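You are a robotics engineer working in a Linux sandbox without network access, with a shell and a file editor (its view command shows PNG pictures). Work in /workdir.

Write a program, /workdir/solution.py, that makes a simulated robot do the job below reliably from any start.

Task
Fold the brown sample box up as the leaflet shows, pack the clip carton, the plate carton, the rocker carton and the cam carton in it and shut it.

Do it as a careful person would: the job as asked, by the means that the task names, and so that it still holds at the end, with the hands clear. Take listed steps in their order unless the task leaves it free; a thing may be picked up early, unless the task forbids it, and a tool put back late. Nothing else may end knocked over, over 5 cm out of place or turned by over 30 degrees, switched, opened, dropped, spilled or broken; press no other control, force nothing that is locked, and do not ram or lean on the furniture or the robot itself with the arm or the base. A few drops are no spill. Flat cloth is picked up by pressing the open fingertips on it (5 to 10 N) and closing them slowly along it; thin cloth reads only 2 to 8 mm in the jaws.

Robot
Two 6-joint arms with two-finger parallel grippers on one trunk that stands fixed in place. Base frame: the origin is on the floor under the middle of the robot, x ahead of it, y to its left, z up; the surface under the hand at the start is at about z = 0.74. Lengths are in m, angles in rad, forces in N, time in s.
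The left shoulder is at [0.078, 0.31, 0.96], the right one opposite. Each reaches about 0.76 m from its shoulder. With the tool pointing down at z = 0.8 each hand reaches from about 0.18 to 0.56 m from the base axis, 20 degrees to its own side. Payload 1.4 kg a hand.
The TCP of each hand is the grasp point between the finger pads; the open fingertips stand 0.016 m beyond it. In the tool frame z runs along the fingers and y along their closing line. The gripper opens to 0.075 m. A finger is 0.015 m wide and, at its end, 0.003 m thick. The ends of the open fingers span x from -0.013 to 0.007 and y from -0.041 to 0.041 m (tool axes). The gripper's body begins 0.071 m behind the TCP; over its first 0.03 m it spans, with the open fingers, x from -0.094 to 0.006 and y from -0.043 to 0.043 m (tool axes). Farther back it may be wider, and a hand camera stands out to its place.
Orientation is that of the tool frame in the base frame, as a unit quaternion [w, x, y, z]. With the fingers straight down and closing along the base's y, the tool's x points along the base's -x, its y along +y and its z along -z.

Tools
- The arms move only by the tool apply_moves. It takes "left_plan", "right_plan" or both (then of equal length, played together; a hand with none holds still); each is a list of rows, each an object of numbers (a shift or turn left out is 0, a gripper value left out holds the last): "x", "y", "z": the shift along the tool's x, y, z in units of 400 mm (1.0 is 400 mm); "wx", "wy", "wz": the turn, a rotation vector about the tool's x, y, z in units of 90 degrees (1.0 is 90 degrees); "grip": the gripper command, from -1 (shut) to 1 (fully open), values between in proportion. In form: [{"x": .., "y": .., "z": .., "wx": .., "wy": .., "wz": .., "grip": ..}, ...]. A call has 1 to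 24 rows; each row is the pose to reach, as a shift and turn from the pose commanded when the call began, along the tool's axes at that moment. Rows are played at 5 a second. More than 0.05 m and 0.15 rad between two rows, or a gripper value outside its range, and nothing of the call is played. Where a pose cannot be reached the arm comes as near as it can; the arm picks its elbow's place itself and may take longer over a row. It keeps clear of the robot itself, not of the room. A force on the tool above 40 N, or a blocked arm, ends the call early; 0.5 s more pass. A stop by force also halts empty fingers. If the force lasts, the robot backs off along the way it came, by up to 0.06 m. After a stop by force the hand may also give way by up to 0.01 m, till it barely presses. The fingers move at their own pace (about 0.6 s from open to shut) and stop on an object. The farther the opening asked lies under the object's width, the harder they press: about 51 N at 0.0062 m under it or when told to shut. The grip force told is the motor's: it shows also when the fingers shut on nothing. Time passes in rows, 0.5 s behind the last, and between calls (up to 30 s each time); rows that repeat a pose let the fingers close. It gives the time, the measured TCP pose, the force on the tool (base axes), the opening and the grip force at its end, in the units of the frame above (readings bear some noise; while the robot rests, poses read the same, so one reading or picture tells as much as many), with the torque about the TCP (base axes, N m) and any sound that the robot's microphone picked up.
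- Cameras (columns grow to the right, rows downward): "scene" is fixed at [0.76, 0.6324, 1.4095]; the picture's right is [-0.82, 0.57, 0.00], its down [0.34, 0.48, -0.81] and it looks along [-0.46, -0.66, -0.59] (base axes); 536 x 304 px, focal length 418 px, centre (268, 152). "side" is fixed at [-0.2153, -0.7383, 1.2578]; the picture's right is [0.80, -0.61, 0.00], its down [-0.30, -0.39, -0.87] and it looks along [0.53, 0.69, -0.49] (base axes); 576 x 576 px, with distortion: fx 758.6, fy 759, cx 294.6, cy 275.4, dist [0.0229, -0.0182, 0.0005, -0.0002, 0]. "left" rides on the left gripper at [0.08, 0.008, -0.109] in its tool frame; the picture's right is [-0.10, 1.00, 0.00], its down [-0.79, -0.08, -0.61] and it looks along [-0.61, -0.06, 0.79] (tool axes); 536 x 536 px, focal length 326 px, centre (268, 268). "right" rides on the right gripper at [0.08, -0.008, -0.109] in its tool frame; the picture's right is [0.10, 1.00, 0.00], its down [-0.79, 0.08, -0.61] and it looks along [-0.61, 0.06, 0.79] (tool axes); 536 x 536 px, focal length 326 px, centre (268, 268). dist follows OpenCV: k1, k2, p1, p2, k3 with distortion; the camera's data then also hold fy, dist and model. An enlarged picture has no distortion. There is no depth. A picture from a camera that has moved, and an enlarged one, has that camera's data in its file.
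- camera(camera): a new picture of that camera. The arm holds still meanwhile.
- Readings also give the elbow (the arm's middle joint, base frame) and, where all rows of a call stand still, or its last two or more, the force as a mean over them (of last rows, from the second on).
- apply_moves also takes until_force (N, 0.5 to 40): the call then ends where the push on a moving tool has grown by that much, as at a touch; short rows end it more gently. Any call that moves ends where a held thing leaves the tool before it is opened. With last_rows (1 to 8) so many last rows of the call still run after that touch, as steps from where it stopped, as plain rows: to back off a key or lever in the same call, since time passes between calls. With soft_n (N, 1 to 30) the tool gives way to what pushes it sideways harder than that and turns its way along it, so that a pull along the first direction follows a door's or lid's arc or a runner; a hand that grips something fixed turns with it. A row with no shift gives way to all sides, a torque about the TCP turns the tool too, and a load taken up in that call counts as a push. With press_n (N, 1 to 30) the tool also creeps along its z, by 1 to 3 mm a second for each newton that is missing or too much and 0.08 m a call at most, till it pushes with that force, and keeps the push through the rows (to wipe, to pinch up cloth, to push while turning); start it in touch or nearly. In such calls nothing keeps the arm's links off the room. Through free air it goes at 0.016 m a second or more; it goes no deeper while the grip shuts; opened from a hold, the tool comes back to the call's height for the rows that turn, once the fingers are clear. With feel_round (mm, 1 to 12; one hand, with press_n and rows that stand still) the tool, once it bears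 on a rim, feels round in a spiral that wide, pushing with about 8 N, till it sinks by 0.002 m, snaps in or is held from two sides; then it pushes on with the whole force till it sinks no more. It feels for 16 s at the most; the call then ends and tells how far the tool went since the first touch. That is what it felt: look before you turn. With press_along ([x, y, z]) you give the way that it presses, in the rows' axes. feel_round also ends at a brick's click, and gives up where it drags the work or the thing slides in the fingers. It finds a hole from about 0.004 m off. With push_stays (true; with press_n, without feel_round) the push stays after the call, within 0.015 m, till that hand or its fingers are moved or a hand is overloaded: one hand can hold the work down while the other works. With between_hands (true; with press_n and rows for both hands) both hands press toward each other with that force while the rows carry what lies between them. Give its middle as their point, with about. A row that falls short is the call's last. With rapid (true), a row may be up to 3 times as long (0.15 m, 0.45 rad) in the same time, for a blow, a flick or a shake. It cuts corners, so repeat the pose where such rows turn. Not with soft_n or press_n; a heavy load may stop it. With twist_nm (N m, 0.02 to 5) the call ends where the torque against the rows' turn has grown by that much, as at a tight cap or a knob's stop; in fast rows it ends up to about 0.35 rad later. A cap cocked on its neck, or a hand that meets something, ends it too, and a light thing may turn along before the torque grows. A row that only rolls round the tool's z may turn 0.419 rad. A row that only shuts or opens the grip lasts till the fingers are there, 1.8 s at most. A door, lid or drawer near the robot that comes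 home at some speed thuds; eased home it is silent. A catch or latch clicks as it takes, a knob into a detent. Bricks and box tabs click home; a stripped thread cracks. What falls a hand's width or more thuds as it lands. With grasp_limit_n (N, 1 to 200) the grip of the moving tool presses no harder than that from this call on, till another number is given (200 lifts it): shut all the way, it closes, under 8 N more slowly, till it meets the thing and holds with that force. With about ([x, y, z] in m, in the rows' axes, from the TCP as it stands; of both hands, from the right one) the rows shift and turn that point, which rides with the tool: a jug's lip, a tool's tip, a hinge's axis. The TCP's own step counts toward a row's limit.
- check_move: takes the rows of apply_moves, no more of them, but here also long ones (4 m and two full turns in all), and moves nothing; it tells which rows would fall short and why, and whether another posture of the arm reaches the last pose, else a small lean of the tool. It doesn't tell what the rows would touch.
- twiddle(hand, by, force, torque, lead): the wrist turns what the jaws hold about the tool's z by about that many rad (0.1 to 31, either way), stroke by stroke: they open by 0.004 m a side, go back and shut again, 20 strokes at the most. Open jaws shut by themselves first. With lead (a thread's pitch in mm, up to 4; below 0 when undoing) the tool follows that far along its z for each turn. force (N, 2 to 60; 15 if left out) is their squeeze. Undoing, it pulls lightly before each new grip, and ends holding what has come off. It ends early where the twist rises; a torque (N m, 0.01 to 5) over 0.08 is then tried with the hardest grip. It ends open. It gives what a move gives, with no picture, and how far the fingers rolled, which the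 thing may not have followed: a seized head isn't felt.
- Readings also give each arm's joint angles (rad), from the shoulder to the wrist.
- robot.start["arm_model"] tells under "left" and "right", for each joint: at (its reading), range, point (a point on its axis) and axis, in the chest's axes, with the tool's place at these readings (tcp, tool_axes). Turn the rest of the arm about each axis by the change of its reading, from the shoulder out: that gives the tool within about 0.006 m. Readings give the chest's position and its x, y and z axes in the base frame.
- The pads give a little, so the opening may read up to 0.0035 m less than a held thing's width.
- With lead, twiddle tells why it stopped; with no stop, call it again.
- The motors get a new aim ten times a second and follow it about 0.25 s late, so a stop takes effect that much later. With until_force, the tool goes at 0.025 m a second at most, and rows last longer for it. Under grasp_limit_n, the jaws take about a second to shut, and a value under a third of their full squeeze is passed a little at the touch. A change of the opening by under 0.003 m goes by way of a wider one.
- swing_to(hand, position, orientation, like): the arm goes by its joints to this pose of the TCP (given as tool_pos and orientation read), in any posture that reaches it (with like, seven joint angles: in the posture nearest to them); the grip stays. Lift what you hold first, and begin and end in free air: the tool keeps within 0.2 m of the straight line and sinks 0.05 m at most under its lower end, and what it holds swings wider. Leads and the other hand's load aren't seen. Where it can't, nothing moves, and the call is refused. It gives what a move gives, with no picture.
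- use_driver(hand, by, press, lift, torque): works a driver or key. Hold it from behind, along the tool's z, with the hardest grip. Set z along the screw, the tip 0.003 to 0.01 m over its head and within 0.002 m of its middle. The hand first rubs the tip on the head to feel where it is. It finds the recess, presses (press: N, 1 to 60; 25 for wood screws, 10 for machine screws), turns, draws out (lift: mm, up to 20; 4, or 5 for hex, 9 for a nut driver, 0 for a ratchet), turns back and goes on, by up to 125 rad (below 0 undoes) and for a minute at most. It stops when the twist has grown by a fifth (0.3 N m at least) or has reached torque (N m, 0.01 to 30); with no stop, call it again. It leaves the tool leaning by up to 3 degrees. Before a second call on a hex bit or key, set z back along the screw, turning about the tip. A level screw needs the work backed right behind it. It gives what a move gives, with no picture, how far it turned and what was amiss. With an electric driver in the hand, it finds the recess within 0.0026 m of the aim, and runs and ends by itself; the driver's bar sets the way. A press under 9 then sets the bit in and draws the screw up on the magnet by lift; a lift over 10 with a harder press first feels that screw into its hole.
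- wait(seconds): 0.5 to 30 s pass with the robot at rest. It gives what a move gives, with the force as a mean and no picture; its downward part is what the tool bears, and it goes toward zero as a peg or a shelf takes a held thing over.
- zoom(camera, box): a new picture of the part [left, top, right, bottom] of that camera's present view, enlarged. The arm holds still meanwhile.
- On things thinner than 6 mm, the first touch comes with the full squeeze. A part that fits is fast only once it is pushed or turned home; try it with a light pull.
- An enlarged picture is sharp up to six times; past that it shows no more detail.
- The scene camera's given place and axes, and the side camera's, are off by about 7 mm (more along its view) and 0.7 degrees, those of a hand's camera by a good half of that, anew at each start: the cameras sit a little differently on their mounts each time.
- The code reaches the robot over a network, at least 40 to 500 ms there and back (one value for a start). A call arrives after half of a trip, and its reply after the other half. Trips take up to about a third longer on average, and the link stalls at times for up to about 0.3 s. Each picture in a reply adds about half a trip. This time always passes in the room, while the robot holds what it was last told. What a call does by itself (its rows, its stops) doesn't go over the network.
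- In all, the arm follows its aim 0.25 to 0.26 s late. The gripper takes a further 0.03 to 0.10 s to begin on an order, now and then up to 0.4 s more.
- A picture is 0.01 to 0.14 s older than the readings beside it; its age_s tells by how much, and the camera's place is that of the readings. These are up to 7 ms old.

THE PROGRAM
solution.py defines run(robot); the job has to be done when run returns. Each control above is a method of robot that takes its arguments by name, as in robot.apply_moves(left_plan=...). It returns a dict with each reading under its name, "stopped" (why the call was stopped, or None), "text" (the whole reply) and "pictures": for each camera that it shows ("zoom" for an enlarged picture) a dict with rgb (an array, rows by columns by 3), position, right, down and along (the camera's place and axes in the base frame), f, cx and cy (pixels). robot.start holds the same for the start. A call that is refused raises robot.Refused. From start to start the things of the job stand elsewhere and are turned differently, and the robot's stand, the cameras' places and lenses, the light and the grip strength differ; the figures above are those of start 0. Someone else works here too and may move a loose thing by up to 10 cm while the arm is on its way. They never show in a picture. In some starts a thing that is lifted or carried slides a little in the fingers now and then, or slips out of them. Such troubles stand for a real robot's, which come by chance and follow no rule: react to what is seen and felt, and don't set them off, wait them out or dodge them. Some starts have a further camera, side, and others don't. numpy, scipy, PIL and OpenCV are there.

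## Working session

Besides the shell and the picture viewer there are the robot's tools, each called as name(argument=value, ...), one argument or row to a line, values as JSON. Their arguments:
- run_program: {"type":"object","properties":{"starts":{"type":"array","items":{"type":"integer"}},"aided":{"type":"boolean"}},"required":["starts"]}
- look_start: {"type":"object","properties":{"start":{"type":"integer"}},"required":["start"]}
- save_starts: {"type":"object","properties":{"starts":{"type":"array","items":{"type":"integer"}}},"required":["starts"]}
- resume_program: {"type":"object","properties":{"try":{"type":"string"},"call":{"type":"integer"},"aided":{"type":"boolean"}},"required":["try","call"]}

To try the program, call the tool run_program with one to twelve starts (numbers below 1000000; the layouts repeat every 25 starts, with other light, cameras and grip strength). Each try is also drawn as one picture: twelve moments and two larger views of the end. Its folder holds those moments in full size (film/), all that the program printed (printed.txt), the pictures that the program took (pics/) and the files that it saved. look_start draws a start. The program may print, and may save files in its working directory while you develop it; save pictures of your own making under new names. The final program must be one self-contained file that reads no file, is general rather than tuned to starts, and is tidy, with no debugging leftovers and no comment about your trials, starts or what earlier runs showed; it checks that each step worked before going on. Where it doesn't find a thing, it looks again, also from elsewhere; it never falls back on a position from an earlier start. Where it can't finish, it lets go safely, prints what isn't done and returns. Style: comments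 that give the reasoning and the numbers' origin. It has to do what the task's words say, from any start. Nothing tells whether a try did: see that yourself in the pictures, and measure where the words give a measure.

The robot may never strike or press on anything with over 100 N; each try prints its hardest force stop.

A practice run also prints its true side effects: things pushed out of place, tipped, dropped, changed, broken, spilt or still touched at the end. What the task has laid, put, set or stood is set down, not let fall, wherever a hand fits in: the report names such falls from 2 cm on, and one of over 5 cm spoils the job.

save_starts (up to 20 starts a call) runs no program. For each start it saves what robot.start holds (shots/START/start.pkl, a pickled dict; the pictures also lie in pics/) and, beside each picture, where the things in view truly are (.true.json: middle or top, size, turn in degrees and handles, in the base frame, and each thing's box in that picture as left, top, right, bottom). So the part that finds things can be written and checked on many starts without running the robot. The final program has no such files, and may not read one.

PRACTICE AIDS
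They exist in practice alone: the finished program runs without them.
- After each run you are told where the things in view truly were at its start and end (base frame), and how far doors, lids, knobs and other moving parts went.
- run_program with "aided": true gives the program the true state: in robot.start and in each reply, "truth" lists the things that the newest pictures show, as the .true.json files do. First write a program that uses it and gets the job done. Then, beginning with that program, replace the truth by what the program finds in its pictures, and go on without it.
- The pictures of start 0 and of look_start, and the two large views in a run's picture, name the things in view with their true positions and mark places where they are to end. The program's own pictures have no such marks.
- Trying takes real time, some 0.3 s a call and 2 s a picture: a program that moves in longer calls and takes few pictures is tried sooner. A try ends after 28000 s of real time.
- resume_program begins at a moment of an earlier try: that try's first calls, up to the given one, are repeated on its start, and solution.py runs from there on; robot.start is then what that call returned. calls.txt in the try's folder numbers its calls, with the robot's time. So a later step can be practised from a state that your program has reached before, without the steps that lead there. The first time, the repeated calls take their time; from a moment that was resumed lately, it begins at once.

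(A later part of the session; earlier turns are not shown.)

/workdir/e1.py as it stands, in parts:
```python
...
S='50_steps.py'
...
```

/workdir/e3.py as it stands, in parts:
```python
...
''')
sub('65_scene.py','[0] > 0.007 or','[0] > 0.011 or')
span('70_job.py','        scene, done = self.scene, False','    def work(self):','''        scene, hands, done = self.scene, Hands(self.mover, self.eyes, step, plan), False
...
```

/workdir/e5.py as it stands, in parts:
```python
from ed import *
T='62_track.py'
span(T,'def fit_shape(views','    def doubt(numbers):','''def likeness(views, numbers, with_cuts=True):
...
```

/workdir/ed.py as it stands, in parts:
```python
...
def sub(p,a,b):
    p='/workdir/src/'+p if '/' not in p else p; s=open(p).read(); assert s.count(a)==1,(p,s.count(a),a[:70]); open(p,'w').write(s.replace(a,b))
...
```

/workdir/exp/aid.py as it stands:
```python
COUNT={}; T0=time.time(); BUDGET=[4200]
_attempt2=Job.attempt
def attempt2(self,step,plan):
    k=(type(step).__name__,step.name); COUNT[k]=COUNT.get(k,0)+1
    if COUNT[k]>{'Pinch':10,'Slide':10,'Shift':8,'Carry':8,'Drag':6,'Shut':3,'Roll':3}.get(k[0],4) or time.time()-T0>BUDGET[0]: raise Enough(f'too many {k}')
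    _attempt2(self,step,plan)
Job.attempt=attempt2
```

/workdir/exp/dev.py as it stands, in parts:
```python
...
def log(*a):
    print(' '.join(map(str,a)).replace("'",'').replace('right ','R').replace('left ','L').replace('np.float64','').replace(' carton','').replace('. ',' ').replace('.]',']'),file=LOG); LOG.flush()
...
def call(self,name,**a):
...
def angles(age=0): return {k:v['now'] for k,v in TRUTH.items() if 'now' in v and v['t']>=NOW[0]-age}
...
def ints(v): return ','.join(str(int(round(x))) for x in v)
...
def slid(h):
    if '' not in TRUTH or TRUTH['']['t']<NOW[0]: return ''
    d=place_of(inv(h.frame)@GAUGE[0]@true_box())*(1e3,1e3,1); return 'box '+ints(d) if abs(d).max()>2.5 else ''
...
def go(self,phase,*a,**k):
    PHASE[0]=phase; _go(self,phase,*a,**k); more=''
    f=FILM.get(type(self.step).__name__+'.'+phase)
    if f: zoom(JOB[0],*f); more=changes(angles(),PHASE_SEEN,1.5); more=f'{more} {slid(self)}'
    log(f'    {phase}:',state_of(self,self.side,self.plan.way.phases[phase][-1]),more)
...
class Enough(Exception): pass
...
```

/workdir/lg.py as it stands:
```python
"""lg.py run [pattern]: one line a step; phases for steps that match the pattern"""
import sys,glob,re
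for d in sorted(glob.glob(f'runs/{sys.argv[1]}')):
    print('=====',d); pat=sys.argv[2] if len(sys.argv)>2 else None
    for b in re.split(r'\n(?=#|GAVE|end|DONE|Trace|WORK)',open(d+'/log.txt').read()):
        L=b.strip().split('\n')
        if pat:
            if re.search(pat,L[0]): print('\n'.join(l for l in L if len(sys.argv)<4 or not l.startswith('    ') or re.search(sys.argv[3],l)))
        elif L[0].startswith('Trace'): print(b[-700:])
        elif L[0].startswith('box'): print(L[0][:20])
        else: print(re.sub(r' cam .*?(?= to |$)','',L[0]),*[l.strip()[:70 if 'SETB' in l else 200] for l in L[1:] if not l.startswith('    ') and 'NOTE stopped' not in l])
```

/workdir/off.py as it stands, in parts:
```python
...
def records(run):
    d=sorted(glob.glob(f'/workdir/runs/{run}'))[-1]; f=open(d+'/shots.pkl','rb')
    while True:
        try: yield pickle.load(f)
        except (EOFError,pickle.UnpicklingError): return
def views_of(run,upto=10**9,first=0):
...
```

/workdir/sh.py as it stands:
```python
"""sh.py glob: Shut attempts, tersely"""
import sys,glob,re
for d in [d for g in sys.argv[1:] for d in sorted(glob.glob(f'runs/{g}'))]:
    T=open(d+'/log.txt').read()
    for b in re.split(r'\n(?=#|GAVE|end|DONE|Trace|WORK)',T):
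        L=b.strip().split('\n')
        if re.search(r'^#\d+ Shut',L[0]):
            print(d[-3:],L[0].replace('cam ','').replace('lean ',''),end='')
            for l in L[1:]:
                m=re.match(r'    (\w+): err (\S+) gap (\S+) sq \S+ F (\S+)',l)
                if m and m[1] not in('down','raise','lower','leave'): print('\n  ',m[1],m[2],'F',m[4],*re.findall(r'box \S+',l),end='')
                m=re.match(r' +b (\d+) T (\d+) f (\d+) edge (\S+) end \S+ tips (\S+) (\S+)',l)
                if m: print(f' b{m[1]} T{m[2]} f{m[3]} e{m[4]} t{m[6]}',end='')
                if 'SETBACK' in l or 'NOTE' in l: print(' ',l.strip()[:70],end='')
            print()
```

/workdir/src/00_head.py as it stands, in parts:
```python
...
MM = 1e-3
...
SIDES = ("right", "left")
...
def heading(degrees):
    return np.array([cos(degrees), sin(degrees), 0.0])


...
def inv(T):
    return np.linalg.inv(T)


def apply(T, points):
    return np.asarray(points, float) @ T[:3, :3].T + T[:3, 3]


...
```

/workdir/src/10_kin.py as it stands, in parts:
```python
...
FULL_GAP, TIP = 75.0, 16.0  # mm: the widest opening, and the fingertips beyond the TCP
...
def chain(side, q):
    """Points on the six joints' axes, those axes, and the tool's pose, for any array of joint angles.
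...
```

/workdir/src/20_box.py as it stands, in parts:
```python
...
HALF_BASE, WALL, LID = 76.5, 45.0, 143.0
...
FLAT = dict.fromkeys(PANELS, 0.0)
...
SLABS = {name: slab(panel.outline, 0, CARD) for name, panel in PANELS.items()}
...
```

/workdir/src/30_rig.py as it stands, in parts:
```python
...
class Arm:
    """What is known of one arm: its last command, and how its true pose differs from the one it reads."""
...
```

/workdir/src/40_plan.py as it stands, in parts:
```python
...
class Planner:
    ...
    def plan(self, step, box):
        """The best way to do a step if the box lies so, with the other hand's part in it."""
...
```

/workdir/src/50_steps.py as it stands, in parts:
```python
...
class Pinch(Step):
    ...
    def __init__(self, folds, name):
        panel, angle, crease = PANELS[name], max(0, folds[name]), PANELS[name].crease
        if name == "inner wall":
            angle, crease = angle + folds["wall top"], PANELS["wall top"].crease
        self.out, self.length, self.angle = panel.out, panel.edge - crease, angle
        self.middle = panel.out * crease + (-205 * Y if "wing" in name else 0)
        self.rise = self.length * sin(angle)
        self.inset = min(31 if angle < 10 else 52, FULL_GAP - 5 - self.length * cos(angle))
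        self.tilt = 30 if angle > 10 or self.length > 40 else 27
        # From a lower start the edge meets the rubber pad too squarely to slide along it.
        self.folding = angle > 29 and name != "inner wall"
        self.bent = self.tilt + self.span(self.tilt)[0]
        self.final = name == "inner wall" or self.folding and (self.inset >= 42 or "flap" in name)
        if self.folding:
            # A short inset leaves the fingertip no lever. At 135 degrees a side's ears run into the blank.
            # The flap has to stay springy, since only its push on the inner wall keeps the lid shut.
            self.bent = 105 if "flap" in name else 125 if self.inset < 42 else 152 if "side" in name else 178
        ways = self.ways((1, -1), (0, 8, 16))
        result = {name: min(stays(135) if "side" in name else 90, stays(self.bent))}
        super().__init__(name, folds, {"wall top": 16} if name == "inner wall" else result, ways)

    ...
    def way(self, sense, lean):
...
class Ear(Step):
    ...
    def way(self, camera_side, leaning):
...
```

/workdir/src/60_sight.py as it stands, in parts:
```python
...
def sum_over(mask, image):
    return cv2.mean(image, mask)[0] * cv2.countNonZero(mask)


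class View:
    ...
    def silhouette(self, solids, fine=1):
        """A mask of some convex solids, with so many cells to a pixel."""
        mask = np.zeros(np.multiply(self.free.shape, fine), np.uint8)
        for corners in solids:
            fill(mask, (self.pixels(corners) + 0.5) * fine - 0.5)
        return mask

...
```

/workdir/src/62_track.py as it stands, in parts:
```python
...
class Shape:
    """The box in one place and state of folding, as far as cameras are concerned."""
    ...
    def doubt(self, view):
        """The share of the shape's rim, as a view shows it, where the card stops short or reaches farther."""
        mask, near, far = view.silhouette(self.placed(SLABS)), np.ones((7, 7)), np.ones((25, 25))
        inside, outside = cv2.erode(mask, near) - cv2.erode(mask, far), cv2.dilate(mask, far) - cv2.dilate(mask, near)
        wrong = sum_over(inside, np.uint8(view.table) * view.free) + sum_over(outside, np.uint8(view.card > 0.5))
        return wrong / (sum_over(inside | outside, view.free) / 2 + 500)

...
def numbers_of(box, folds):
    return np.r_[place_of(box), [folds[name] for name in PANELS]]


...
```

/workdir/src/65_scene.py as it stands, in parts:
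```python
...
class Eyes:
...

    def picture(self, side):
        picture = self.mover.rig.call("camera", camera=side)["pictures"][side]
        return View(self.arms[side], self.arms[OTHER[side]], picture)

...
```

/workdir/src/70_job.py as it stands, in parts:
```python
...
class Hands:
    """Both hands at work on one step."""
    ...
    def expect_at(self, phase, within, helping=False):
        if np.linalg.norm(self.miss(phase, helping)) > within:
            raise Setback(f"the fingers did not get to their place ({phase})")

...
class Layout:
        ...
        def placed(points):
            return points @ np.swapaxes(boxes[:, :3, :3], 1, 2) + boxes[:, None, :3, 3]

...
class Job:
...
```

View /workdir/v/m.png

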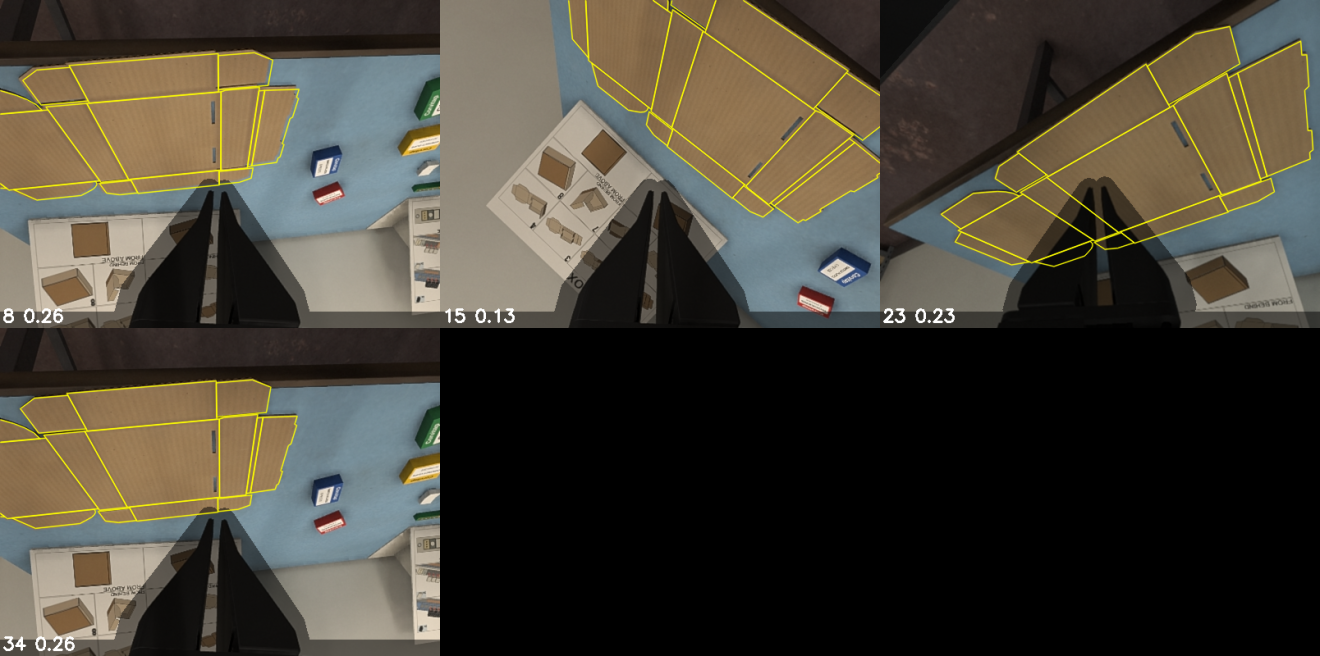

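```bash
cd /workdir && for n in 53 54 55 174 175 176; do grep -A20 "^$n [a-z_]* " runs/073_start215/texts.txt | awk 'NR==1 || /^[0-9]+ [a-z_]+ /{if(NR>1)exit} {print}' | grep -v "^right\|chest\|elbow\|joints allow\|gripper\|opening" | cut -c1-150 | tr '\n' ';'; echo; done; sed -n 50,58p runs/073_start215/calls.txt; sed -n 50,56p runs/073_start213/calls.txt; cat > t70.py <<'E'
from off import *
for run in sorted(glob.glob('runs/073*')+glob.glob('runs/070*')):
    D={h:[] for h in SIDES}; A=[]
    for r in records(run[5:]):
        if r['kind']=='start': arms={h:Arm(h,r['start']) for h in SIDES}
        if r['kind']=='shot':
            a=arms[r['cam']]; q=r['read'][a.side][0]; D[a.side].append(np.linalg.norm((chain(a.side,q)[2]@a.mount)[:3,3]-r['pic']['position'])*1000); A.append(r['pic']['age_s'])
            if len(A)>60: break
    print(run[5:],[np.percentile(D[h],(50,90,100)).round(1) for h in SIDES],np.round(np.mean(A),2))
E
python3 t70.py
```

```text
53 swing_to time: 67.3;left_tool_pos: [0.4636, 0.0777, 0.8908];left_orientation: [-0.285, -0.434, 0.823, -0.228];left_contact_force: [2.8, 0.2, 1.9];left_wrist_torque: [0.11, 0.05, 0.03];left_joint angles: [0.195, 1.014, 0.0, 0.969, 1.354, 0.843, 1.091];
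54 camera taken;
55 swing_to time: 70.2;left_tool_pos: [0.2715, 0.09, 0.9597];left_orientation: [0.149, -0.081, 0.86, -0.481];left_contact_force: [2.1, 0.6, 1.5];left_wrist_torque: [0.01, 0.01, -0.03];left_joint angles: [0.314, -0.374, 0.0, 2.627, 0.033, 0.848, 0.841];
174 swing_to time: 218.4;left_tool_pos: [0.4211, -0.0726, 0.9557];left_orientation: [0.182, 0.937, 0.265, -0.135];left_contact_force: [-6.8, 4.7, -2.8];left_wrist_torque: [0.01, 0.02, 0.08];left_joint angles: [0.745, 0.853, 0.0, 0.719, 1.388, 1.15, -1.808];
175 camera taken;
176 swing_to time: 221.8;left_tool_pos: [0.2544, 0.0855, 0.9416];left_orientation: [-0.266, -0.614, 0.686, -0.286];left_contact_force: [1.2, -0.4, -0.9];left_wrist_torque: [0.04, 0.02, -0.04];left_joint angles: [0.309, -0.192, 0.0, 2.51, 0.536, 0.812, 1.885];
50 62.8 s swing_to
51 64.9 s swing_to
52 65.0 s camera
53 67.3 s swing_to
54 67.4 s camera
55 70.2 s swing_to
56 70.3 s camera
57 72.5 s swing_to
58 72.6 s camera
50 79.3 s swing_to
51 80.9 s swing_to
52 81.2 s camera
53 84.5 s swing_to
54 84.8 s camera
55 87.7 s swing_to
56 88.1 s camera
070_start175 [array([0.7, 2. , 2.7]), array([1. , 2.2, 2.7])] 0.03
070_start178 [array([0.8, 2. , 3.2]), array([1.3, 2.6, 3.6])] 0.13
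070_start179 [array([0.6, 1.6, 4.6]), array([1.2, 2.5, 3.1])] 0.12
070_start180 [array([0.9, 2.4, 3.1]), array([0.9, 1.8, 2.2])] 0.03
070_start181 [array([0.9, 1.4, 4. ]), array([1.4, 2.6, 3.1])] 0.12
070_start182 [array([1. , 1.7, 2.5]), array([1.8, 2.8, 3.4])] 0.03
070_start185 [array([0.8, 1.9, 2.5]), array([1.3, 3.5, 4.1])] 0.04
070_start189 [array([0.9, 1.9, 2.6]), array([1.3, 1.9, 2.5])] 0.11
070_start191 [array([0.8, 1.6, 2.4]), array([2.6, 3.4, 5. ])] 0.03
070_start192 [array([0.5, 3. , 3.5]), array([1.7, 2.6, 2.9])] 0.04
070_start196 [array([0.7, 1.5, 2.3]), array([1.7, 3. , 3.7])] 0.04
070_start199 [array([0.7, 1.3, 1.9]), array([1.1, 2.2, 2.8])] 0.08
073_start203 [array([0.6, 1.2, 1.8]), array([1.7, 2.3, 3.2])] 0.03
073_start208 [array([0.9, 1.7, 3.1]), array([1.7, 3.4, 3.8])] 0.1
073_start211 [array([0.6, 1.4, 2.1]), array([0.9, 1.7, 2.1])] 0.03
073_start213 [array([0.7, 1.1, 1.5]), array([2.1, 3.1, 4.2])] 0.09
073_start215 [array([0.9, 1.4, 1.9]), array([2.2, 4. , 4.7])] 0.09
073_start217 [array([0.5, 1.3, 2.7]), array([1.9, 2.8, 3.7])] 0.03
073_start218 [array([0.9, 1.5, 1.7]), array([1.9, 2.8, 3.3])] 0.03
073_start219 [array([0.7, 1.9, 2.5]), array([1.8, 3. , 5.9])] 0.04
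073_start220 [array([0.8, 1.5, 2. ]), array([1.5, 2. , 3.3])] 0.04
073_start222 [array([1. , 1.5, 1.9]), array([1.3, 2.5, 3. ])] 0.04
073_start223 [array([0.7, 1.5, 2.2]), array([1.1, 1.8, 3.3])] 0.03
073_start246 [array([0.8, 1.3, 2.6]), array([1.3, 2.5, 3.5])] 0.1
```

```bash
cd /workdir && sed -n '/^class LiftLid/,/^class Slide/p' src/50_steps.py; python3 sh.py '073_*' | grep -v "home\|enter" | cut -c1-110 | head -64
```

```text
class LiftLid(Step):
    """Lift the lid by a wing, held so lightly that it swivels between the pads, so that it stays off the table."""

    UP = 68

    def __init__(self, folds):
        self.back = folds["back wall"]
        ways = self.ways((1, -1), (90, -90), (18, 30))
        helps = [Help(pins(((-30, 15, CARD), (30, 15, CARD)), 18), None, [{**folds, "back wall": up} for up in (0, 10, 20, 30, self.UP + 5)])]
        super().__init__("back wall", folds, {"back wall": 20}, ways, helps)

    def way(self, wing, camera_side, lean):
        def at(angle, gap, pull=0):
            R = facing(camera_side, lean * angle / self.UP, 90)
            return key(R, (0, 0, 8), (wing * 72.3, *lid_point(angle, 0, 95, 22)), gap, gap if gap > 3 else 0,
                       pull * (Z * cos(angle) + Y * sin(angle)))

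        return Way({
            "above": [raised(at(self.back, 45), 60)],
            "down": [at(self.back, 45)],
            "grip": [at(self.back, 3)] * 3,
            "lift": [at(angle, 3, 2) for angle in np.linspace(self.back + 5, self.UP, 9)] + [at(self.UP, 3, 2)] * 10,
            "lower": [at(angle, 3) for angle in np.linspace(self.UP - 8, 25, 4)],
            "open": [at(25, 45)],
            "leave": [raised(at(25, 45), 55)],
        }, lean * 2e-4)

    def run(self, hands):
        hands.go("down")
        hands.go("grip", 6, grasp_limit_n=10)
        hands.go("lift")
        hands.go("lower")
        hands.go("open", 10)
        hands.go("leave")


class Shut(Step):
    """Stand the back wall up and lay the lid over, its wings inside the sides and its flap inside the inner wall.

    The flap stands out too far to go in by itself. So while the rear fingertip takes the lid down, the front one
    pushes the flap back, and no farther than need be: only its spring against the inner wall keeps the lid shut.
    """

    sprung = {"back wall": 52, "lid": 54, "lid flap": 45}
    HALF_SHUT = {"back wall": 90, "lid": 54}

    def __init__(self, folds):
        self.back, self.lid, self.flap = folds["back wall"], folds["lid"], folds["lid flap"]
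        self.along, self.push = 109, 3.0  # mm from the lid's crease to the rear fingertip, and N on the flap
        # From the flap's crease to the front fingertip, which slides up a flat flap; the rest goes in ahead of it.
        self.reach = 22 + 0.6 * np.clip(56 - self.flap, 0, 15)
        # The light box would slide and tip, so the other hand holds it down: first by a side's top edge, with
        # the fingertips' long side across it so that they can't miss it, and then by an end of the front wall.
        styles = itertools.product((-25, 0, 25), (0, 180), (25, 34, 43, 55), (-HALF_BASE, HALF_BASE), (35, 50))
        rim = [pressing(facing(turn + flip, lean, turn + 90), lowest_corner(facing(flip, lean, 90), 4), (x, y, WALL + 1.5), 13, y * 1e-4)
               for turn, flip, lean, x, y in styles]
        ends = []
        for end, camera_side, lean, aside in itertools.product((-1, 1), range(0, 360, 15), (20, 32, 42, 54), (0, 30, 60, 90)):
            R = facing(camera_side, lean, 90 - end * aside)
            toward_flap = ((lowest_corner(R, 4) - finger_points(R, 4, 15)) @ R[0] * end).max()
            ends.append(pressing(R, lowest_corner(R, 4), (end * 67, HALF_BASE - 3, WALL + 3), 20, toward_flap * 1e-3 + abs(R[2, 0]) * 0.01))
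        shapes = [{**folds, **self.HALF_SHUT}]
        helps = [Help(Choice(rim), ("above", "down", "raise", "wings"), shapes, BEHIND_FINGERS),
                 Help(Choice(ends), ("lower", "catch", "curl", "tuck", "enter"), shapes, BEHIND_FINGERS)]
        result = {"lid": 90, "back wall": 90, "lid flap": 85}
        super().__init__("lid", {**folds, **result}, result, self.ways((1, -1), (5, 20, 30), (-40, -20)), helps)

    def way(self, sense, lean, under):
        def cage(back, lid, push, depth=25, off=2, gap=60):
            """The lid's end with its flap loosely between the jaws, its edge on the rear finger's pad."""
            total = back + lid
            R = jaw_axes(-Y, sense, np.clip(total - 105, under, 0), lean)
            return key(R, (0, sense * (gap / 2 - off), TIP - depth), (0, *lid_point(back, lid, LID)), gap,
                       force=push * (Y * sin(total) + Z * cos(total)))

        def on_top(lid, press, pull=0, tilt=0, gap=FULL_GAP, along=self.along):
            """The rear fingertip on the lid. Under a pull the back wall leans until the wings meet the ears."""
            leaning = 6 * (pull > 0)
            return key(jaw_axes(-Y, sense, tilt, lean), (7, sense * gap / 2, TIP), (0, *lid_point(90 - leaning, lid + leaning, along, -2)),
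                       gap, force=-press * Z - pull * Y)

        def roof(lid, flap, press=1.8, pull=0, along=self.along):
            """The front fingertip on the flap, too."""
            ahead = LID - along + self.reach * cos(flap) + 2 * sin(flap)
            inward = 2 + self.reach * sin(flap) - 2 * cos(flap)
            return on_top(lid, press, pull, math.atan2(inward, ahead) / DEG + lid - 90, math.hypot(ahead, inward), along)

        def behind(back, push, off=0):
            """The shut fingers on the lid, close to its crease."""
            return key(jaw_axes(-Y, sense, -45, lean), (7, 0, TIP), (0, *lid_point(back, self.lid, 12, -4 - off)), 4,
                       force=push * (Y * sin(back + 25) + Z * cos(back + 25)))

        # The wings only get past the back ears while the back wall is pushed quite upright.
        if self.lid < 25:
            above = raised(cage(self.back, self.lid, 0, -45, 15, FULL_GAP), 25)
            down = [cage(self.back, self.lid, 0, depth, 15, FULL_GAP) for depth in (-25, 25)]
            raising = [cage(angle, self.lid, 1.3) for angle in np.linspace(self.back, 90, 9)]
            raising += [cage(90, 10, 1.8), cage(90, 18, 1.8, gap=66), on_top(24, 1, -1.8, along=114)]
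            wings = [on_top(lid, 2.4 * sin(lid), -0.8 - 1.4 * cos(lid)) for lid in (30, 38, 46, 54, 60)]
        else:
            # A lid that has sprung open again is bent already. Pushed at its end, it would come down too early.
            above, down = raised(behind(self.back, 0, 35), 45), [behind(self.back, 0, 12)]
            raising = [behind(angle, push) for angle, push in np.linspace((self.back, 1), (90, 3.5), 6)]
            wings = [on_top(60, press, -0.9 * press, -40, gap, along) for press, gap, along in np.linspace((3.5, 4, 25), (2, FULL_GAP, 109), 6)]
        slid = self.along - 8  # the rear tip slides back as the flap gives
        return Way({
            "above": [above],
            "down": down,
            "raise": raising,
            "wings": wings,
            "lower": [on_top(66, 2, -0.5, -15)],
            "catch": [roof(66, flap) for flap in np.linspace(self.flap - 15, 72, 4)],
            "curl": [roof(66, 94, 2.5, self.push, slid)] * 3,
            "tuck": [roof(lid, 94, 3.3, self.push, slid) for lid in (70, 75, 80, 80, 80)],
            "enter": [roof(81, 86, 3.5, 0.5, slid), on_top(83, 3.5, 0.1, 5, 59, slid), on_top(84, 3.5, 0.1, -8, 68, slid)],
            # The front tip lands on the wall's top, which keeps the lid from being pushed in too deep.
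            "home": [on_top(90, 5, 0, -2, 56, slid)] * 5,
            "leave": [on_top(90, 0, 0, -2, 56, slid), raised(on_top(90, 0, along=70), 90), raised(on_top(90, 0, along=30), 160)],
        }, lean * 2e-4 + (under + 40) * 3e-4)

    def run(self, hands):
        hands.expect_at("down", 22, helping=True)
        hands.go("down", 15)
        hands.go("raise", 15)
        hands.go("wings", 6, grasp_limit_n=15)
        hands.expect_at("wings", 14)
        self.along += hands.miss("wings") @ (0, sin(60), cos(60))
        hands.revise()
        hands.go("lower", 6)
        hands.mover.scene.folds.update(self.HALF_SHUT)
        hands.press(1)
        hands.expect_at("down", 28, helping=True)
        hands.go("catch", 6)
        self.insist(hands, "curl", lambda ahead, high: ahead > 3)
        self.insist(hands, "tuck", lambda ahead, high: ahead > -4 and high > 5)
        hands.go("enter", 6)
        hands.dismiss("home", "leave")
        hands.go("home", 6)
        hands.go("leave")

    def insist(self, hands, phase, is_short):
        """Push ever harder on the flap for as long as the hand stops short."""
        for _ in range(5):
            hands.go(phase, 6)
            if not is_short(*hands.miss(phase)[1:]):
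                break
            self.push += 1
            hands.revise()


# ---------------------------------------------------------------- moving things

class Carry(Step):
    """Take a carton from one pose to another, both in the box frame."""

    def __init__(self, folds, name, source, target):
        self.source, self.target = source, target
        super().__init__(name, folds, {}, self.ways((0, 90, 180, 270), (0, 180), (-45, -15, 0, 15, 30, 45)))

    def way(self, turn, flip, lean):
        width = CARTON[0 if turn % 180 else 1]

        def at(carton, yaw, gap, grip=None, press=0):
            return key(carton[:3, :3] @ facing(yaw, lean), (0, 0, TIP - 6), apply(carton, 11 * MM * Z) / MM, gap, grip, -press * Z)

        take, put = at(self.source, turn, width, 0), at(self.target, turn + flip, width, 0)
        wide, loose = at(self.source, turn, width + (12 if lies_inside(self.source) else 20)), at(self.target, turn + flip, width + 7)
        return Way({
            "above": [raised(wide, 70)],
            "down": [wide],
            "grip": [take] * 3,
            "lift": [raised(take, 75)],
            "over": [raised(put, 75)],
            "near": [raised(put, 30)],
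            "lower": [raised(put, 8), at(self.target, turn + flip, width, 0, 2)],
            "open": [loose],
            "leave": [raised(loose, 70)],
        }, abs(lean) * 2e-4 + (0.015 if turn % 180 else 0))

    def run(self, hands):
        self.source = hands.carton
        hands.revise()
        hands.go("above")
        hands.go("down", 15)
        hands.expect_at("down", 11)
        hands.go("grip", 6, grasp_limit_n=25)
        hands.go("lift", 15)
        hands.expect_gap(CARTON[1] - 5)
        try:
            hands.swing("over")
            hands.expect_gap(CARTON[1] - 5)
            if lies_inside(self.target):
                view, held = hands.eyes.picture(hands.side), inv(hands.plan.way.phases["grip"][0].T) @ self.source
                hands.frame = pose(p=-slip_of(view, self.name, held)) @ hands.eyes.box_from(view)
            hands.go("near", 12)
            hands.make_up_for("near")
            hands.go("lower", 8)
            hands.expect_at("lower", 12)
        except Setback:
            if hands.rig.arms[hands.side].gap > 15:
                hands.go("over", 15)
                hands.frame = hands.mover.scene.box
                hands.swing("lift")
                hands.go("grip", 8)
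            raise
        hands.go("open")
        hands.go("leave", 15)


class Drag(Step):
    """Draw a carton that is too far off to be gripped nearer, under the fingertips of the outstretched hand."""

    keeps_off = ALL_BALLS

    def __init__(self, folds, name, source, spot, box):
        self.source, self.target, self.box = source, pose(source[:3, :3], (*spot[:2], source[2, 3])), box
        self.moves = np.array([np.eye(4), self.target @ inv(source)])
        ways = self.ways(SIDES, (-12, 0, 12), (-105, -85, -65, 65, 85, 105), (30, 41, 55, 60, 64), (7, 5))
        super().__init__(name, folds, {}, ways)

    def way(self, side, aside, camera_side, lean, press):
        home = bearing(apply(inv(self.box), ARM_BASE[side]) - self.source[:3, 3])
        R = facing(home + aside + camera_side, lean, home + aside)
        return pressing(R, lowest_corner(R, 4), self.source[:3, 3] / MM + CARTON[2] * Z, press, lean * 1e-4 + (7 - press) * 0.001, Z)

    def run(self, hands):
        hands.frame = hands.frame @ pose(p=(hands.carton - self.source)[:3, 3])
        hands.drag()


class Slide(Step):
203 #811 Shut lid r25 169 36>-149 x-20 | 155 55>65 x81 141 54>60 x76 
   wings -3,5,-3 F -2,-1,0 b90 T151 f63 e79,96 t94,101
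   catch -2,0,-3 F 4,4,1 box -3,2,0 b90 T157 f68 e81,77 t70,87
   curl -4,-3,-7 F 2,4,2 box -3,2,0 b85 T158 f97 e62,65 t55,78
   tuck -4,-4,-7 F -3,0,0 b86 T172 f101 e61,30 t60,42
208 #766 Shut lid r24 160 48>-132 x-20 | 155 55>65 x81 131 54>60 x75 
   wings 0,5,-1 F 1,-1,2 b91 T151 f67 e78,94 t97,104
   catch -4,0,-2 F -2,-1,1 b90 T156 f71 e79,78 t71,87
   curl -5,-5,-1 F 1,2,3 b84 T155 f98 e59,71 t54,82
   tuck -5,-5,-4 F 0,1,1 b86 T170 f103 e59,34 t60,46
213 #751 Shut lid r18 167 44>-120 x-14 | 155 55>65 x81 141 54>60 x76 
   wings 2,5,1 F 0,-2,2 b90 T149 f67 e76,99 t96,106
   catch -2,0,-2 F 2,1,1 b90 T155 f74 e77,79 t69,88
   curl -2,-3,-1 F 0,2,2 b84 T156 f97 e60,71 t53,83
   tuck -3,-3,-3 F -1,1,0 b86 T169 f103 e59,36 t58,47
217 #922 Shut lid r18 160 48>-132 x-20 | 155 55>65 x81 141 54>60 x76 
   wings -2,4,-2 F -4,-3,3 b90 T152 f49 e84,101 t96,102
   catch -2,5,-2 F 1,1,0 b87 T158 f57 e84,78 t78,86
   curl -3,1,-2 F 1,2,3 b86 T167 f55 e87,55 t61,79
   tuck -3,1,9 F -3,1,6 b86 T176 f24 e98,43 t65,55
   tuck 2,-3,9 F -3,1,6 b87 T177 f18 e99,43 t61,54
   tuck -7,-27,13 F -2,-1,7 b87 T178 f16 e100,44 t35,53
217 #1158 Shut lid r27 158 52>-129 x-2 | 155 34>65 x79 141 54>60 x76 
   wings -11,2,-9 F 0,0,-3 b84 T157 f34 e87,96 t75,142  SETBACK wings the fingers did not get to their place (
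217 #1199 Shut lid r24 158 52>-129 x-2 | 155 34>65 x79 141 54>60 x76 
   wings -9,2,-8 F -2,0,-3 box -4,1,0 b84 T155 f34 e84,101 t75,142
   catch -4,4,-4 F -3,-4,0 box -4,2,1 b85 T162 f45 e88,74 t81,80
   curl -2,5,-3 F 1,3,1 box -3,0,2 b86 T166 f62 e83,54 t67,74
   curl -3,0,-4 F -2,2,1 box -1,-2,3 b86 T167 f59 e85,52 t64,72
   tuck -2,1,14 F -4,2,8 box 0,-3,4 b87 T176 f30 e97,39 t68,54
   tuck -4,-8,15 F -3,1,7 box 1,-4,5 b87 T178 f12 e100,46 t60,54
218 #890 Shut lid r9 178 21>-104 x-4 | 180 55>90 x76 -150 54>90 x-70 
   wings 1,5,-1 F 0,-2,1 b90 T152 f64 e79,93 t97,103
   catch 0,0,-2 F -1,-3,1 b90 T157 f70 e81,75 t70,87
   curl 1,-4,-3 F 1,3,1 b84 T158 f98 e60,65 t55,81
   tuck 1,-3,-4 F -1,2,3 b86 T172 f99 e62,29 t62,45
219 #916 Shut lid r17 160 48>-132 x-20 | 180 55>90 x76 -60 54>60 x74 
   wings -1,5,-1 F -1,-2,0 b90 T149 f60 e78,102 t96,103
   catch -1,2,-3 F -3,-6,0 b89 T156 f66 e80,81 t73,87
   curl -2,-2,-4 F 1,4,2 b84 T156 f94 e62,71 t56,81
   tuck -2,-2,-4 F 0,-1,2 b86 T170 f96 e64,35 t62,46
220 #865 Shut lid r15 160 48>-132 x-20 | 180 55>90 x76 -82 42>60 x70 
   wings -2,5,-1 F 0,-1,2 b90 T149 f68 e76,98 t98,104
   catch -2,1,-3 F -3,-5,0 b90 T155 f72 e78,81 t72,87
   curl -3,-6,-3 F 0,2,1 b84 T156 f100 e59,70 t55,80
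   tuck -3,-6,-6 F -1,-2,1 b86 T171 f104 e59,33 t60,43
222 #1086 Shut lid r13 169 36>-149 x-20 | 180 55>90 x76 -82 42>60 x70 
   wings -1,5,-2 F -1,-4,1 b91 T150 f60 e79,101 t98,103
   catch -1,2,-3 F 2,4,0 b89 T156 f67 e80,81 t73,88
   curl -3,-2,-5 F 1,4,1 b84 T156 f97 e60,71 t57,80
   tuck -3,-2,-5 F -1,0,1 b86 T171 f98 e63,33 t62,44
246 #781 Shut lid r13 160 48>-132 x-20 | 155 55>65 x81 150 54>60 x72 
   wings -2,4,-1 F -4,-3,0 b90 T151 f62 e79,97 t95,103
   catch -2,1,-2 F -2,-1,0 b90 T158 f68 e81,75 t70,88
   curl -3,-2,-3 F 1,3,1 b84 T158 f96 e62,66 t56,82
   tuck -3,-2,-4 F -1,0,2 b86 T172 f100 e61,29 t61,45
```

```bash
cd /workdir && sed -n '/^def next_fold/,$p' src/50_steps.py; python3 lg.py '07[03]_*' | grep -A0 "Pinch lid flap\|=====" | sed 's/Pinch lid flap//; s/=> [-0-9,]* //; s/lid flap/f/g; s/===== runs.//' | tr '\n' ' ' | sed 's/07[03]_start/\n/g' | cut -c1-260; echo; python3 lg.py '07[03]_*' | grep -A0 "Pinch inner\|=====\|Roll" | sed 's/Pinch inner wall//; s/=> [-0-9,]* //; s/wall top/t/g; s/inner wall/i/g; s/===== runs.//; s/Roll.*SETBACK.*/SB/; s/Roll.*/R/; s/#[0-9]* //' | tr '\n' ' ' | sed 's/07[03]_start/\n/g' | cut -c1-200
```

```text
def next_fold(folds, slack):
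    """The leaflet's next step for a box that is folded so far; None once it is shut.

    slack tells for each panel how many degrees it may stay short, since it has not got further in earlier tries.
    """
    def short(wanted):
        return next((name for name, angle in wanted.items() if folds[name] < angle - slack[name]), None)

    if folds["back wall"] < 12:
        if max(folds[name] for name in PANELS if "ear" in name) < 25 and (name := short({"right side": 77, "left side": 77})):
            return Pinch(folds, name)
        if name := short({"left back ear": 85, "right back ear": 85}):
            return Ear(folds, name)
    if folds["front wall"] < 15:
        if name := short({"left front ear": 74, "right front ear": 74}):
            return Ear(folds, name)
        if folds["front wall"] + folds["wall top"] + folds["inner wall"] < 15 - slack["inner wall"] / 1.5:
            return Pinch(folds, "inner wall")
    if not is_locked(folds):
        return Roll(folds)
    if folds["back wall"] < 12:
        name = short({"right lid wing": 83, "left lid wing": 83, "lid flap": 48})
        return Pinch(folds, name) if name else LiftLid(folds)
    return None if is_shut(folds) else Shut(folds)


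def agenda(folds, slack):
    """All the steps that are left, if each goes as planned."""
    step = next_fold(folds, slack)
    return [step] + agenda({**folds, **step.result}, slack) if step else []

175 -- #642  r24 {f: 24, Rside: 91} #656  r30 {f: 36} #670  r35 {f: 67} -- 
178 -- #614  r33 {f: 11} #628  r37 {f: 30} #642  r39 {f: 56} -- 
179 -- #578  r33 {f: 21} #591  r37 {f: 42} #605  r37 {f: 63} -- 
180 -- #577  r32 {f: 25} #590  r38 {f: 48} #603  r40 {f: 65} -- 
181 -- #551  r39 {f: 24} #563  r41 {f: 40} #575  r44 {f: 65} -- 
182 -- 
185 -- #680  r32 {f: 20} #693  r37 {f: 42} #707  r37 {f: 63} -- 
189 -- #651  r25 {f: 23} #665  r35 {f: 36, Llid wing: 95} #678  r38 {f: 61} -- 
191 -- 
192 -- 
196 -- #696  r17 {f: 19} #709  r18 {f: 45} #721  r24 {f: 64} -- 
199 -- #531  r31 {f: 21} #544  r33 {f: 37} #557  r41 {f: 64} -- 
203 -- #611  r31 {f: 8} #625  r32 {f: 19} #638  r41 {f: 35} #652  r44 {f: 62} -- 
208 -- #588  r57 {f: 22, Rlid wing: 90} #601  r51 {f: 37} #613  r33 {f: 69, Rside: 91, Rlid wing: 93} -- 
211 -- 
213 -- #600  r40 {f: 24} #612  r44 {f: 46} #625  r48 {f: 67} -- 
215 -- 
217 -- #727  r17 {f: 25} #740  r24 {f: 49} -- 
218 -- #645  r22 {f: 19, Lback ear: 96} #658  r32 {f: 33} #670  r33 {f: 63} -- 
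219 -- #715  r29 {f: 22} #729  r39 {f: 36, Llid wing: 95, Rside: 90} #742  r34 {f: 59, Lback ear: 95, Rback ear: 93} -- 
220 -- #638  l34 {f: 20, Lback ear: 95} #653  l29 {f: 30, Lside: 87} OFF -3,5,1 #667  l30 {f: 67, Lside: 90} -- 
222 -- #740  r28 {Lback ear: 96} #752  r28 {f: 16, Rside: 89, Rlid wing: 91} #764  r33 {f: 31} #776  r32 {f: 58} -- 
223 -- 
246 -- #562  r28 {f: 21} #575  r29 {f: 32, Rlid wing: 91} #587  r33 {f: 64} 


175 --  l47 {t: 6} TRUE {Rback ear: 86}  l46 {t: 12, Rback ear: 86}  l37 {t: 15} TRUE {i: 5} -- R -- 
178 --  l47 {t: 6}  l47 {t: 12}  l47 {t: 16, Rfront ear: 91} -- R -- 
179 --  l42 {t: 6}  l43 {t: 12}  l43 {t: 15} R -- 
180 --  r18 {t: 8}  r22 {t: 15} SB R -- 
181 --  r38 {t: 9}  r21 {t: 13} R -- 
182 --  r35 {t: 7}  r35 {t: 13} TRUE {i: 8, t: 8} SB SB SB GAVE UP too many (R -- 
185 --  l22 {t: 6}  l23 {t: 12}  l26 {} --  l48 {Lback ear: 94} R -- 
189 --  l45 {t: 5}  l44 {t: 10, Rfront ear: 91}  l34 {t: 14} R -- 
191 --  l49 {t: 8} TRUE {i: 6}  l50 {t: 16} TRUE {t: 5, i: 15} -- SB SB SB GAVE UP too many (R -- 
192 -- 
196 --  l44 {t: 8}  l42 {Lback ear: 89}  l43 {t: 13} -- R -- 
199 --  l45 {t: 10} TRUE {t: 2, i: 12}  l43 {t: 21} TRUE {t: 2, i: 24} SB R -- 
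203 --  l37 {t: 6}  l37 {t: 11}  l42 {t: 16} -- R -- 
208 --  l46 {t: 9}  l48 {t: 13} -- R -- 
211 --  r28 {t: 11} TRUE {i: 6, t: 5}  r28 {} TRUE {i: 8, t: 6} -- R SB R GAVE UP too many (R -- 
213 --  r21 {t: 8}  r28 {t: 14} -- R -- 
215 -- 
217 --  r24 {t: 6}  r32 {t: 13}  r41 {}  r48 {t: 10, Lback ear: 94}  r49 {t: 14} R SB R -- 
218 --  l36 {t: 10}  l37 {t: 16} -- R -- 
219 --  l47 {t: 9}  l47 {t: 15} -- R -- 
220 --  l41 {t: 9}  l40 {t: 13}  l46 {Lside: 80} -- R -- 
222 --  l40 {t: 12, Rside: 82}  l45 {Lfront ear: 86, Rfront ear: 92, Rback ear: 92}  l42 {t: 17} -- R -- 
223 --  r45 {t: 3, Lback ear: 93} TRUE {t: 7}  r43 {t: 14} -- SB SB SB GAVE UP too many (R -- 
246 --  l44 {t: 7, Lback ear: 93}  l44 {t: 14} -- R 
```

```bash
cd /workdir && cat > t71.py <<'E'
from off import *
for run in sys.argv[1:]:
    arms,V,cal=views_of(run,None); S=Shape(numbers_of(cal['box'],FLAT)); I=[];O=[]
    for v in V[-26:]:
        m=v.silhouette(S.placed(SLABS)); out=cv2.dilate(m,np.ones((25,25)))-cv2.dilate(m,np.ones((9,9)))
        I+=list(v.light[(m>0)&(v.card>.5)][::50]); O+=list(v.light[(out>0)&(v.card>.5)])
    print(run,np.percentile(I,(.1,1,5,50)).round(2),len(O),np.percentile(O+[0],(50,90,95,99)).round(2))
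E
python3 t71.py 073_start213 073_start208 073_start246 073_start211 073_start220 070_start181; cat res.py; cat exp/y.py; cat ed.py
```

```text
073_start213 [-0.87 -0.34 -0.26 -0.12] 5152 [-1.37 -0.65 -0.52 -0.32]
073_start208 [-0.52 -0.34 -0.26 -0.12] 485 [-1.17 -0.63 -0.6  -0.54]
073_start246 [-0.59 -0.35 -0.27 -0.13] 4358 [-1.26 -0.63 -0.46 -0.34]
073_start211 [-0.66 -0.46 -0.39 -0.14] 0 [0. 0. 0. 0.]
073_start220 [-1.07 -0.71 -0.5  -0.23] 749 [-0.67 -0.52 -0.5  -0.43]
070_start181 [-0.72 -0.3  -0.22 -0.11] 0 [0. 0. 0. 0.]
"""res.py run:call ...: write exp/state.py with what the program knew at those calls; picked by the robot's time"""
from off import *
import base64,zlib
ALL={}
for a in sys.argv[1:]:
    run,call=a.split(':'); call=int(call); S={'call':call}
    for r in records(run):
        if r['kind']=='cal': S['errors']=r['errors']; S['ground']={k:np.float16(np.minimum(v,.2)) if isinstance(v,np.ndarray) and v.ndim==2 else v for k,v in (r['ground'] if 'wall' in r['ground'] else vars(ground_of(run))).items()}
        if r.get('call',1e9)<=call: S.update({k:r[k] for k in('box','folds','cartons')})
    t=[float(l.split()[1]) for l in open(f'runs/{run}/calls.txt') if l.split()[0]==str(call)][0]; ALL[t]=S; print(a,t)
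open('exp/state.py','w').write(f'''import base64,zlib
STATES=pickle.loads(zlib.decompress(base64.b64decode({base64.b64encode(zlib.compress(pickle.dumps(ALL)))!r})))
def _bearings(self):
    STATE=STATES[min(STATES,key=lambda t:abs(t-NOW[0]))]
    s=self.scene; s.box,s.folds,s.cartons=STATE['box'],STATE['folds'],STATE['cartons']; s.ground=Ground.__new__(Ground); CALLS[0]=STATE['call']+EXTRA[0]; SEEN.update(s.folds); PHASE_SEEN.update(s.folds)
    vars(s.ground).update({{k:np.float32(v) if isinstance(v,np.ndarray) else v for k,v in STATE['ground'].items()}})
    for h,a in self.arms.items(): a.set_errors(STATE['errors'][h])
''')

_attempt3=Job.attempt
def attempt3(self,step,plan):
    if 'wing' in step.name or isinstance(step,Ear) or COUNT.get(('Shut','lid'),0)>=1: raise Enough('next')
    _attempt3(self,step,plan)
Job.attempt=attempt3
Job.finish=lambda self: None
Job.MOST_SETBACKS=1
"""small edit helpers"""
def sub(p,a,b):
    p='/workdir/src/'+p if '/' not in p else p; s=open(p).read(); assert s.count(a)==1,(p,s.count(a),a[:70]); open(p,'w').write(s.replace(a,b))
def span(p,a,z,b):
    """replace from a up to (not including) z; z=None: to the end"""
    p='/workdir/src/'+p if '/' not in p else p; s=open(p).read(); assert s.count(a)==1,(p,s.count(a),a[:70]); i=s.index(a); j=len(s) if z is None else s.index(z,i+1); open(p,'w').write(s[:i]+b+s[j:])
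```

```bash
cd /workdir && cp -r src old/src_v9 && cat > e_tmp.py <<'E'
from ed import *
sub('65_scene.py','''    def picture(self, side):
        picture =''','''    def picture(self, side):
        self.mover.rig.call("wait", seconds=0.5)  # a swing ends before the arm is at rest, and pictures are up to 0.14 s old
        picture =''')
sub('62_track.py','np.uint8(view.card > 0.5))','np.uint8(bright_card))')
sub('62_track.py','''        wrong = sum_over(inside,''','''        bright_card = (view.card > 0.5) & (view.light > -0.7)  # the table's rim is a dark brown
        wrong = sum_over(inside,''')
sub('50_steps.py','"lid flap": 48}','"lid flap": 57}')
sub('50_steps.py','hands.expect_at("wings", 14)','hands.expect_at("wings", 18)')
E
python3 e_tmp.py; cat > exp/z.py <<'E'

def peek(h,tag):
    h.rig.call('camera',camera='scene'); A=angles(); a=h.rig.arms[h.side]; Bi=inv(h.frame); T=Bi@a.pose
    tips=sorted(apply(T,np.array([(7,s*a.gap/2,TIP) for s in(1,-1)])*MM)/MM,key=lambda p:p[1])
    w,t,i=[A.get(k,np.nan) for k in('front wall','wall top','inner wall')]
    if np.isnan(w+t+i): return log('      ',tag,A)
    c=np.array([HALF_BASE,1.5])+45*heading(w)[:2]+7*heading(w+t)[:2]; d=tips[0][1:]-c; u=heading(w+t+i)[:2]
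    o=h.rig.arms[h.helper]
    log(f'      {tag} w{w:.0f} t{t:.0f} i{i:.0f} along {d@u:.0f} off {d[0]*u[1]-d[1]*u[0]:.0f} tips',*[ints(p[1:]) for p in tips],'F',ints((Bi[:3,:3]@a.force)[1:]),f'sq{a.squeeze:.0f} H{o.force[2]:.0f}',slid(h))
_go5=Hands.go
def go5(self,phase,pace=25,**k):
    if isinstance(self.step,Roll) and phase in STEPWISE:
        PHASE[0]=phase
        for kk in self.plan.way.phases[phase]: self.rig.go(self.frame,{self.side:[kk]},pace,**k); peek(self,phase[:2])
    else: _go5(self,phase,pace,**k)
Hands.go=go5; STEPWISE=['raise','over']
_press5=Hands.press
def press5(self,which):
    _press5(self,which)
    if isinstance(self.step,Roll):
        peek(self,'p30'); down=self.plan.helps[1].phases['down'][0]
        for F in (35,39):
            if not self.clicked: self.rig.go(self.frame,{self.helper:[down._replace(force=down.force*F/30)]*2},6); peek(self,f'p{F}')
Hands.press=press5
_attempt5=Job.attempt
def attempt5(self,step,plan):
    if COUNT.get(('Roll','front wall'),0)>=ROLLS: raise Enough('next')
    _attempt5(self,step,plan)
Job.attempt=attempt5; ROLLS=2
E
python3 res.py 073_start223:347 073_start223:368 073_start211:363 073_start211:427 073_start217:468 073_start217:529 && ./mk.sh src/*.py exp/dev.py exp/aid.py exp/state.py exp/y.py exp/z.py
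```

```text
073_start223:347 619.2
073_start223:368 655.2
073_start211:363 662.0
073_start211:427 790.4
073_start217:468 900.1
073_start217:529 1028.3
```

resume_program(
  try="073_start223",
  call=347,
  aided=true,
)

```text
start 223: the program ran to its end; ended at 871 s after 148 calls; force stops 0; side effects: none; picture: runs/074_start223/film.png
truly, at the start (base frame, m): brown sample box middle [0.364, -0.167, 0.741], turned 155.0 degrees; clip carton middle [0.591, 0.182, 0.75], turned -170.0 degrees; brown sample box inside top [0.363, -0.169, 0.743], turned 155.0 degrees; plate carton middle [0.33, 0.15, 0.75], turned -35.0 degrees; rocker carton middle [0.427, 0.077, 0.75], turned 82.0 degrees; cam carton middle [0.351, 0.243, 0.75], turned -81.0 degrees; brown sample box right side middle [0.274, -0.125, 0.741], turned to 0.0 degrees (shut 90.0, open 0.0); rocker middle [0.455, 0.353, 0.747], turned -84.0 degrees; brown sample box right front ear middle [0.318, -0.033, 0.741], turned to -0.0 degrees (shut 90.0, open 0.0); cap nut middle [0.315, 0.4, 0.748], turned -90.0 degrees; dimmer knob middle [0.38, 0.4, 0.747], turned -90.0 degrees; brown sample box right back ear middle [0.233, -0.214, 0.741], turned to 0.0 degrees (shut 90.0, open 0.0); brown sample box front wall middle [0.406, -0.078, 0.741], turned to -0.0 degrees (shut 90.0, open 0.0); brown sample box wall top middle [0.417, -0.054, 0.741], turned to -0.0 degrees (shut 90.0, open 0.0); rocker middle [0.455, 0.409, 0.747], turned -94.0 degrees; brown sample box inner wall middle [0.428, -0.031, 0.741], turned to 0.0 degrees (shut 90.0, open 0.0)
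truly, at the end (base frame, m): brown sample box middle [0.298, -0.122, 0.741], turned -150.0 degrees; clip carton middle [0.591, 0.182, 0.75], turned -170.0 degrees; brown sample box inside top [0.299, -0.123, 0.743], turned -150.0 degrees; plate carton middle [0.33, 0.15, 0.75], turned -35.0 degrees; rocker carton middle [0.427, 0.077, 0.75], turned 82.0 degrees; cam carton middle [0.351, 0.243, 0.75], turned -81.0 degrees; brown sample box right lid wing middle [0.319, -0.336, 0.742], turned to 0.1 degrees (shut 90.0, open 0.0); brown sample box lid middle [0.395, -0.289, 0.741], turned to -0.0 degrees (shut 90.0, open 0.0); brown sample box lid flap middle [0.44, -0.366, 0.742], turned to 0.0 degrees (shut 90.0, open 0.0); brown sample box right back ear middle [0.29, -0.209, 0.764], turned to 94.0 degrees (shut 90.0, open 0.0); brown sample box left side middle [0.364, -0.084, 0.764], turned to 90.6 degrees (shut 90.0, open 0.0); brown sample box left back ear middle [0.378, -0.158, 0.764], turned to 93.0 degrees (shut 90.0, open 0.0); brown sample box wall top middle [0.262, -0.058, 0.787], turned to 78.5 degrees (shut 90.0, open 0.0); brown sample box back wall middle [0.348, -0.208, 0.741], turned to 0.0 degrees (shut 90.0, open 0.0); brown sample box left front ear middle [0.303, -0.034, 0.764], turned to 89.6 degrees (shut 90.0, open 0.0); brown sample box inner wall middle [0.264, -0.061, 0.766], turned to 100.4 degrees (shut 90.0, open 0.0)
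truly, parts that move: brown sample box right side turns from 90 (shut) to 0 (open) degrees: 0 at the start, 0 to 123.8 on the way, 88.8 at the end; brown sample box right front ear turns from 90 (shut) to 0 (open) degrees: -0 at the start, -0.5 to 152 on the way, 89.6 at the end; brown sample box right back ear turns from 90 (shut) to 0 (open) degrees: 0 at the start, -0.5 to 172 on the way, 94 at the end; brown sample box front wall turns from 90 (shut) to 0 (open) degrees: -0 at the start, -0.1 to 93.6 on the way, 89.5 at the end; brown sample box wall top turns from 90 (shut) to 0 (open) degrees: -0 at the start, -0.1 to 82.4 on the way, 78.5 at the end; brown sample box inner wall turns from 90 (shut) to 0 (open) degrees: 0 at the start, -0.6 to 113.1 on the way, 100.4 at the end; brown sample box back wall turns from 90 (shut) to 0 (open) degrees: -0 at the start, -0.3 to 2.7 on the way, 0 at the end; brown sample box left side turns from 90 (shut) to 0 (open) degrees: -0 at the start, -0 to 116.6 on the way, 90.6 at the end
```

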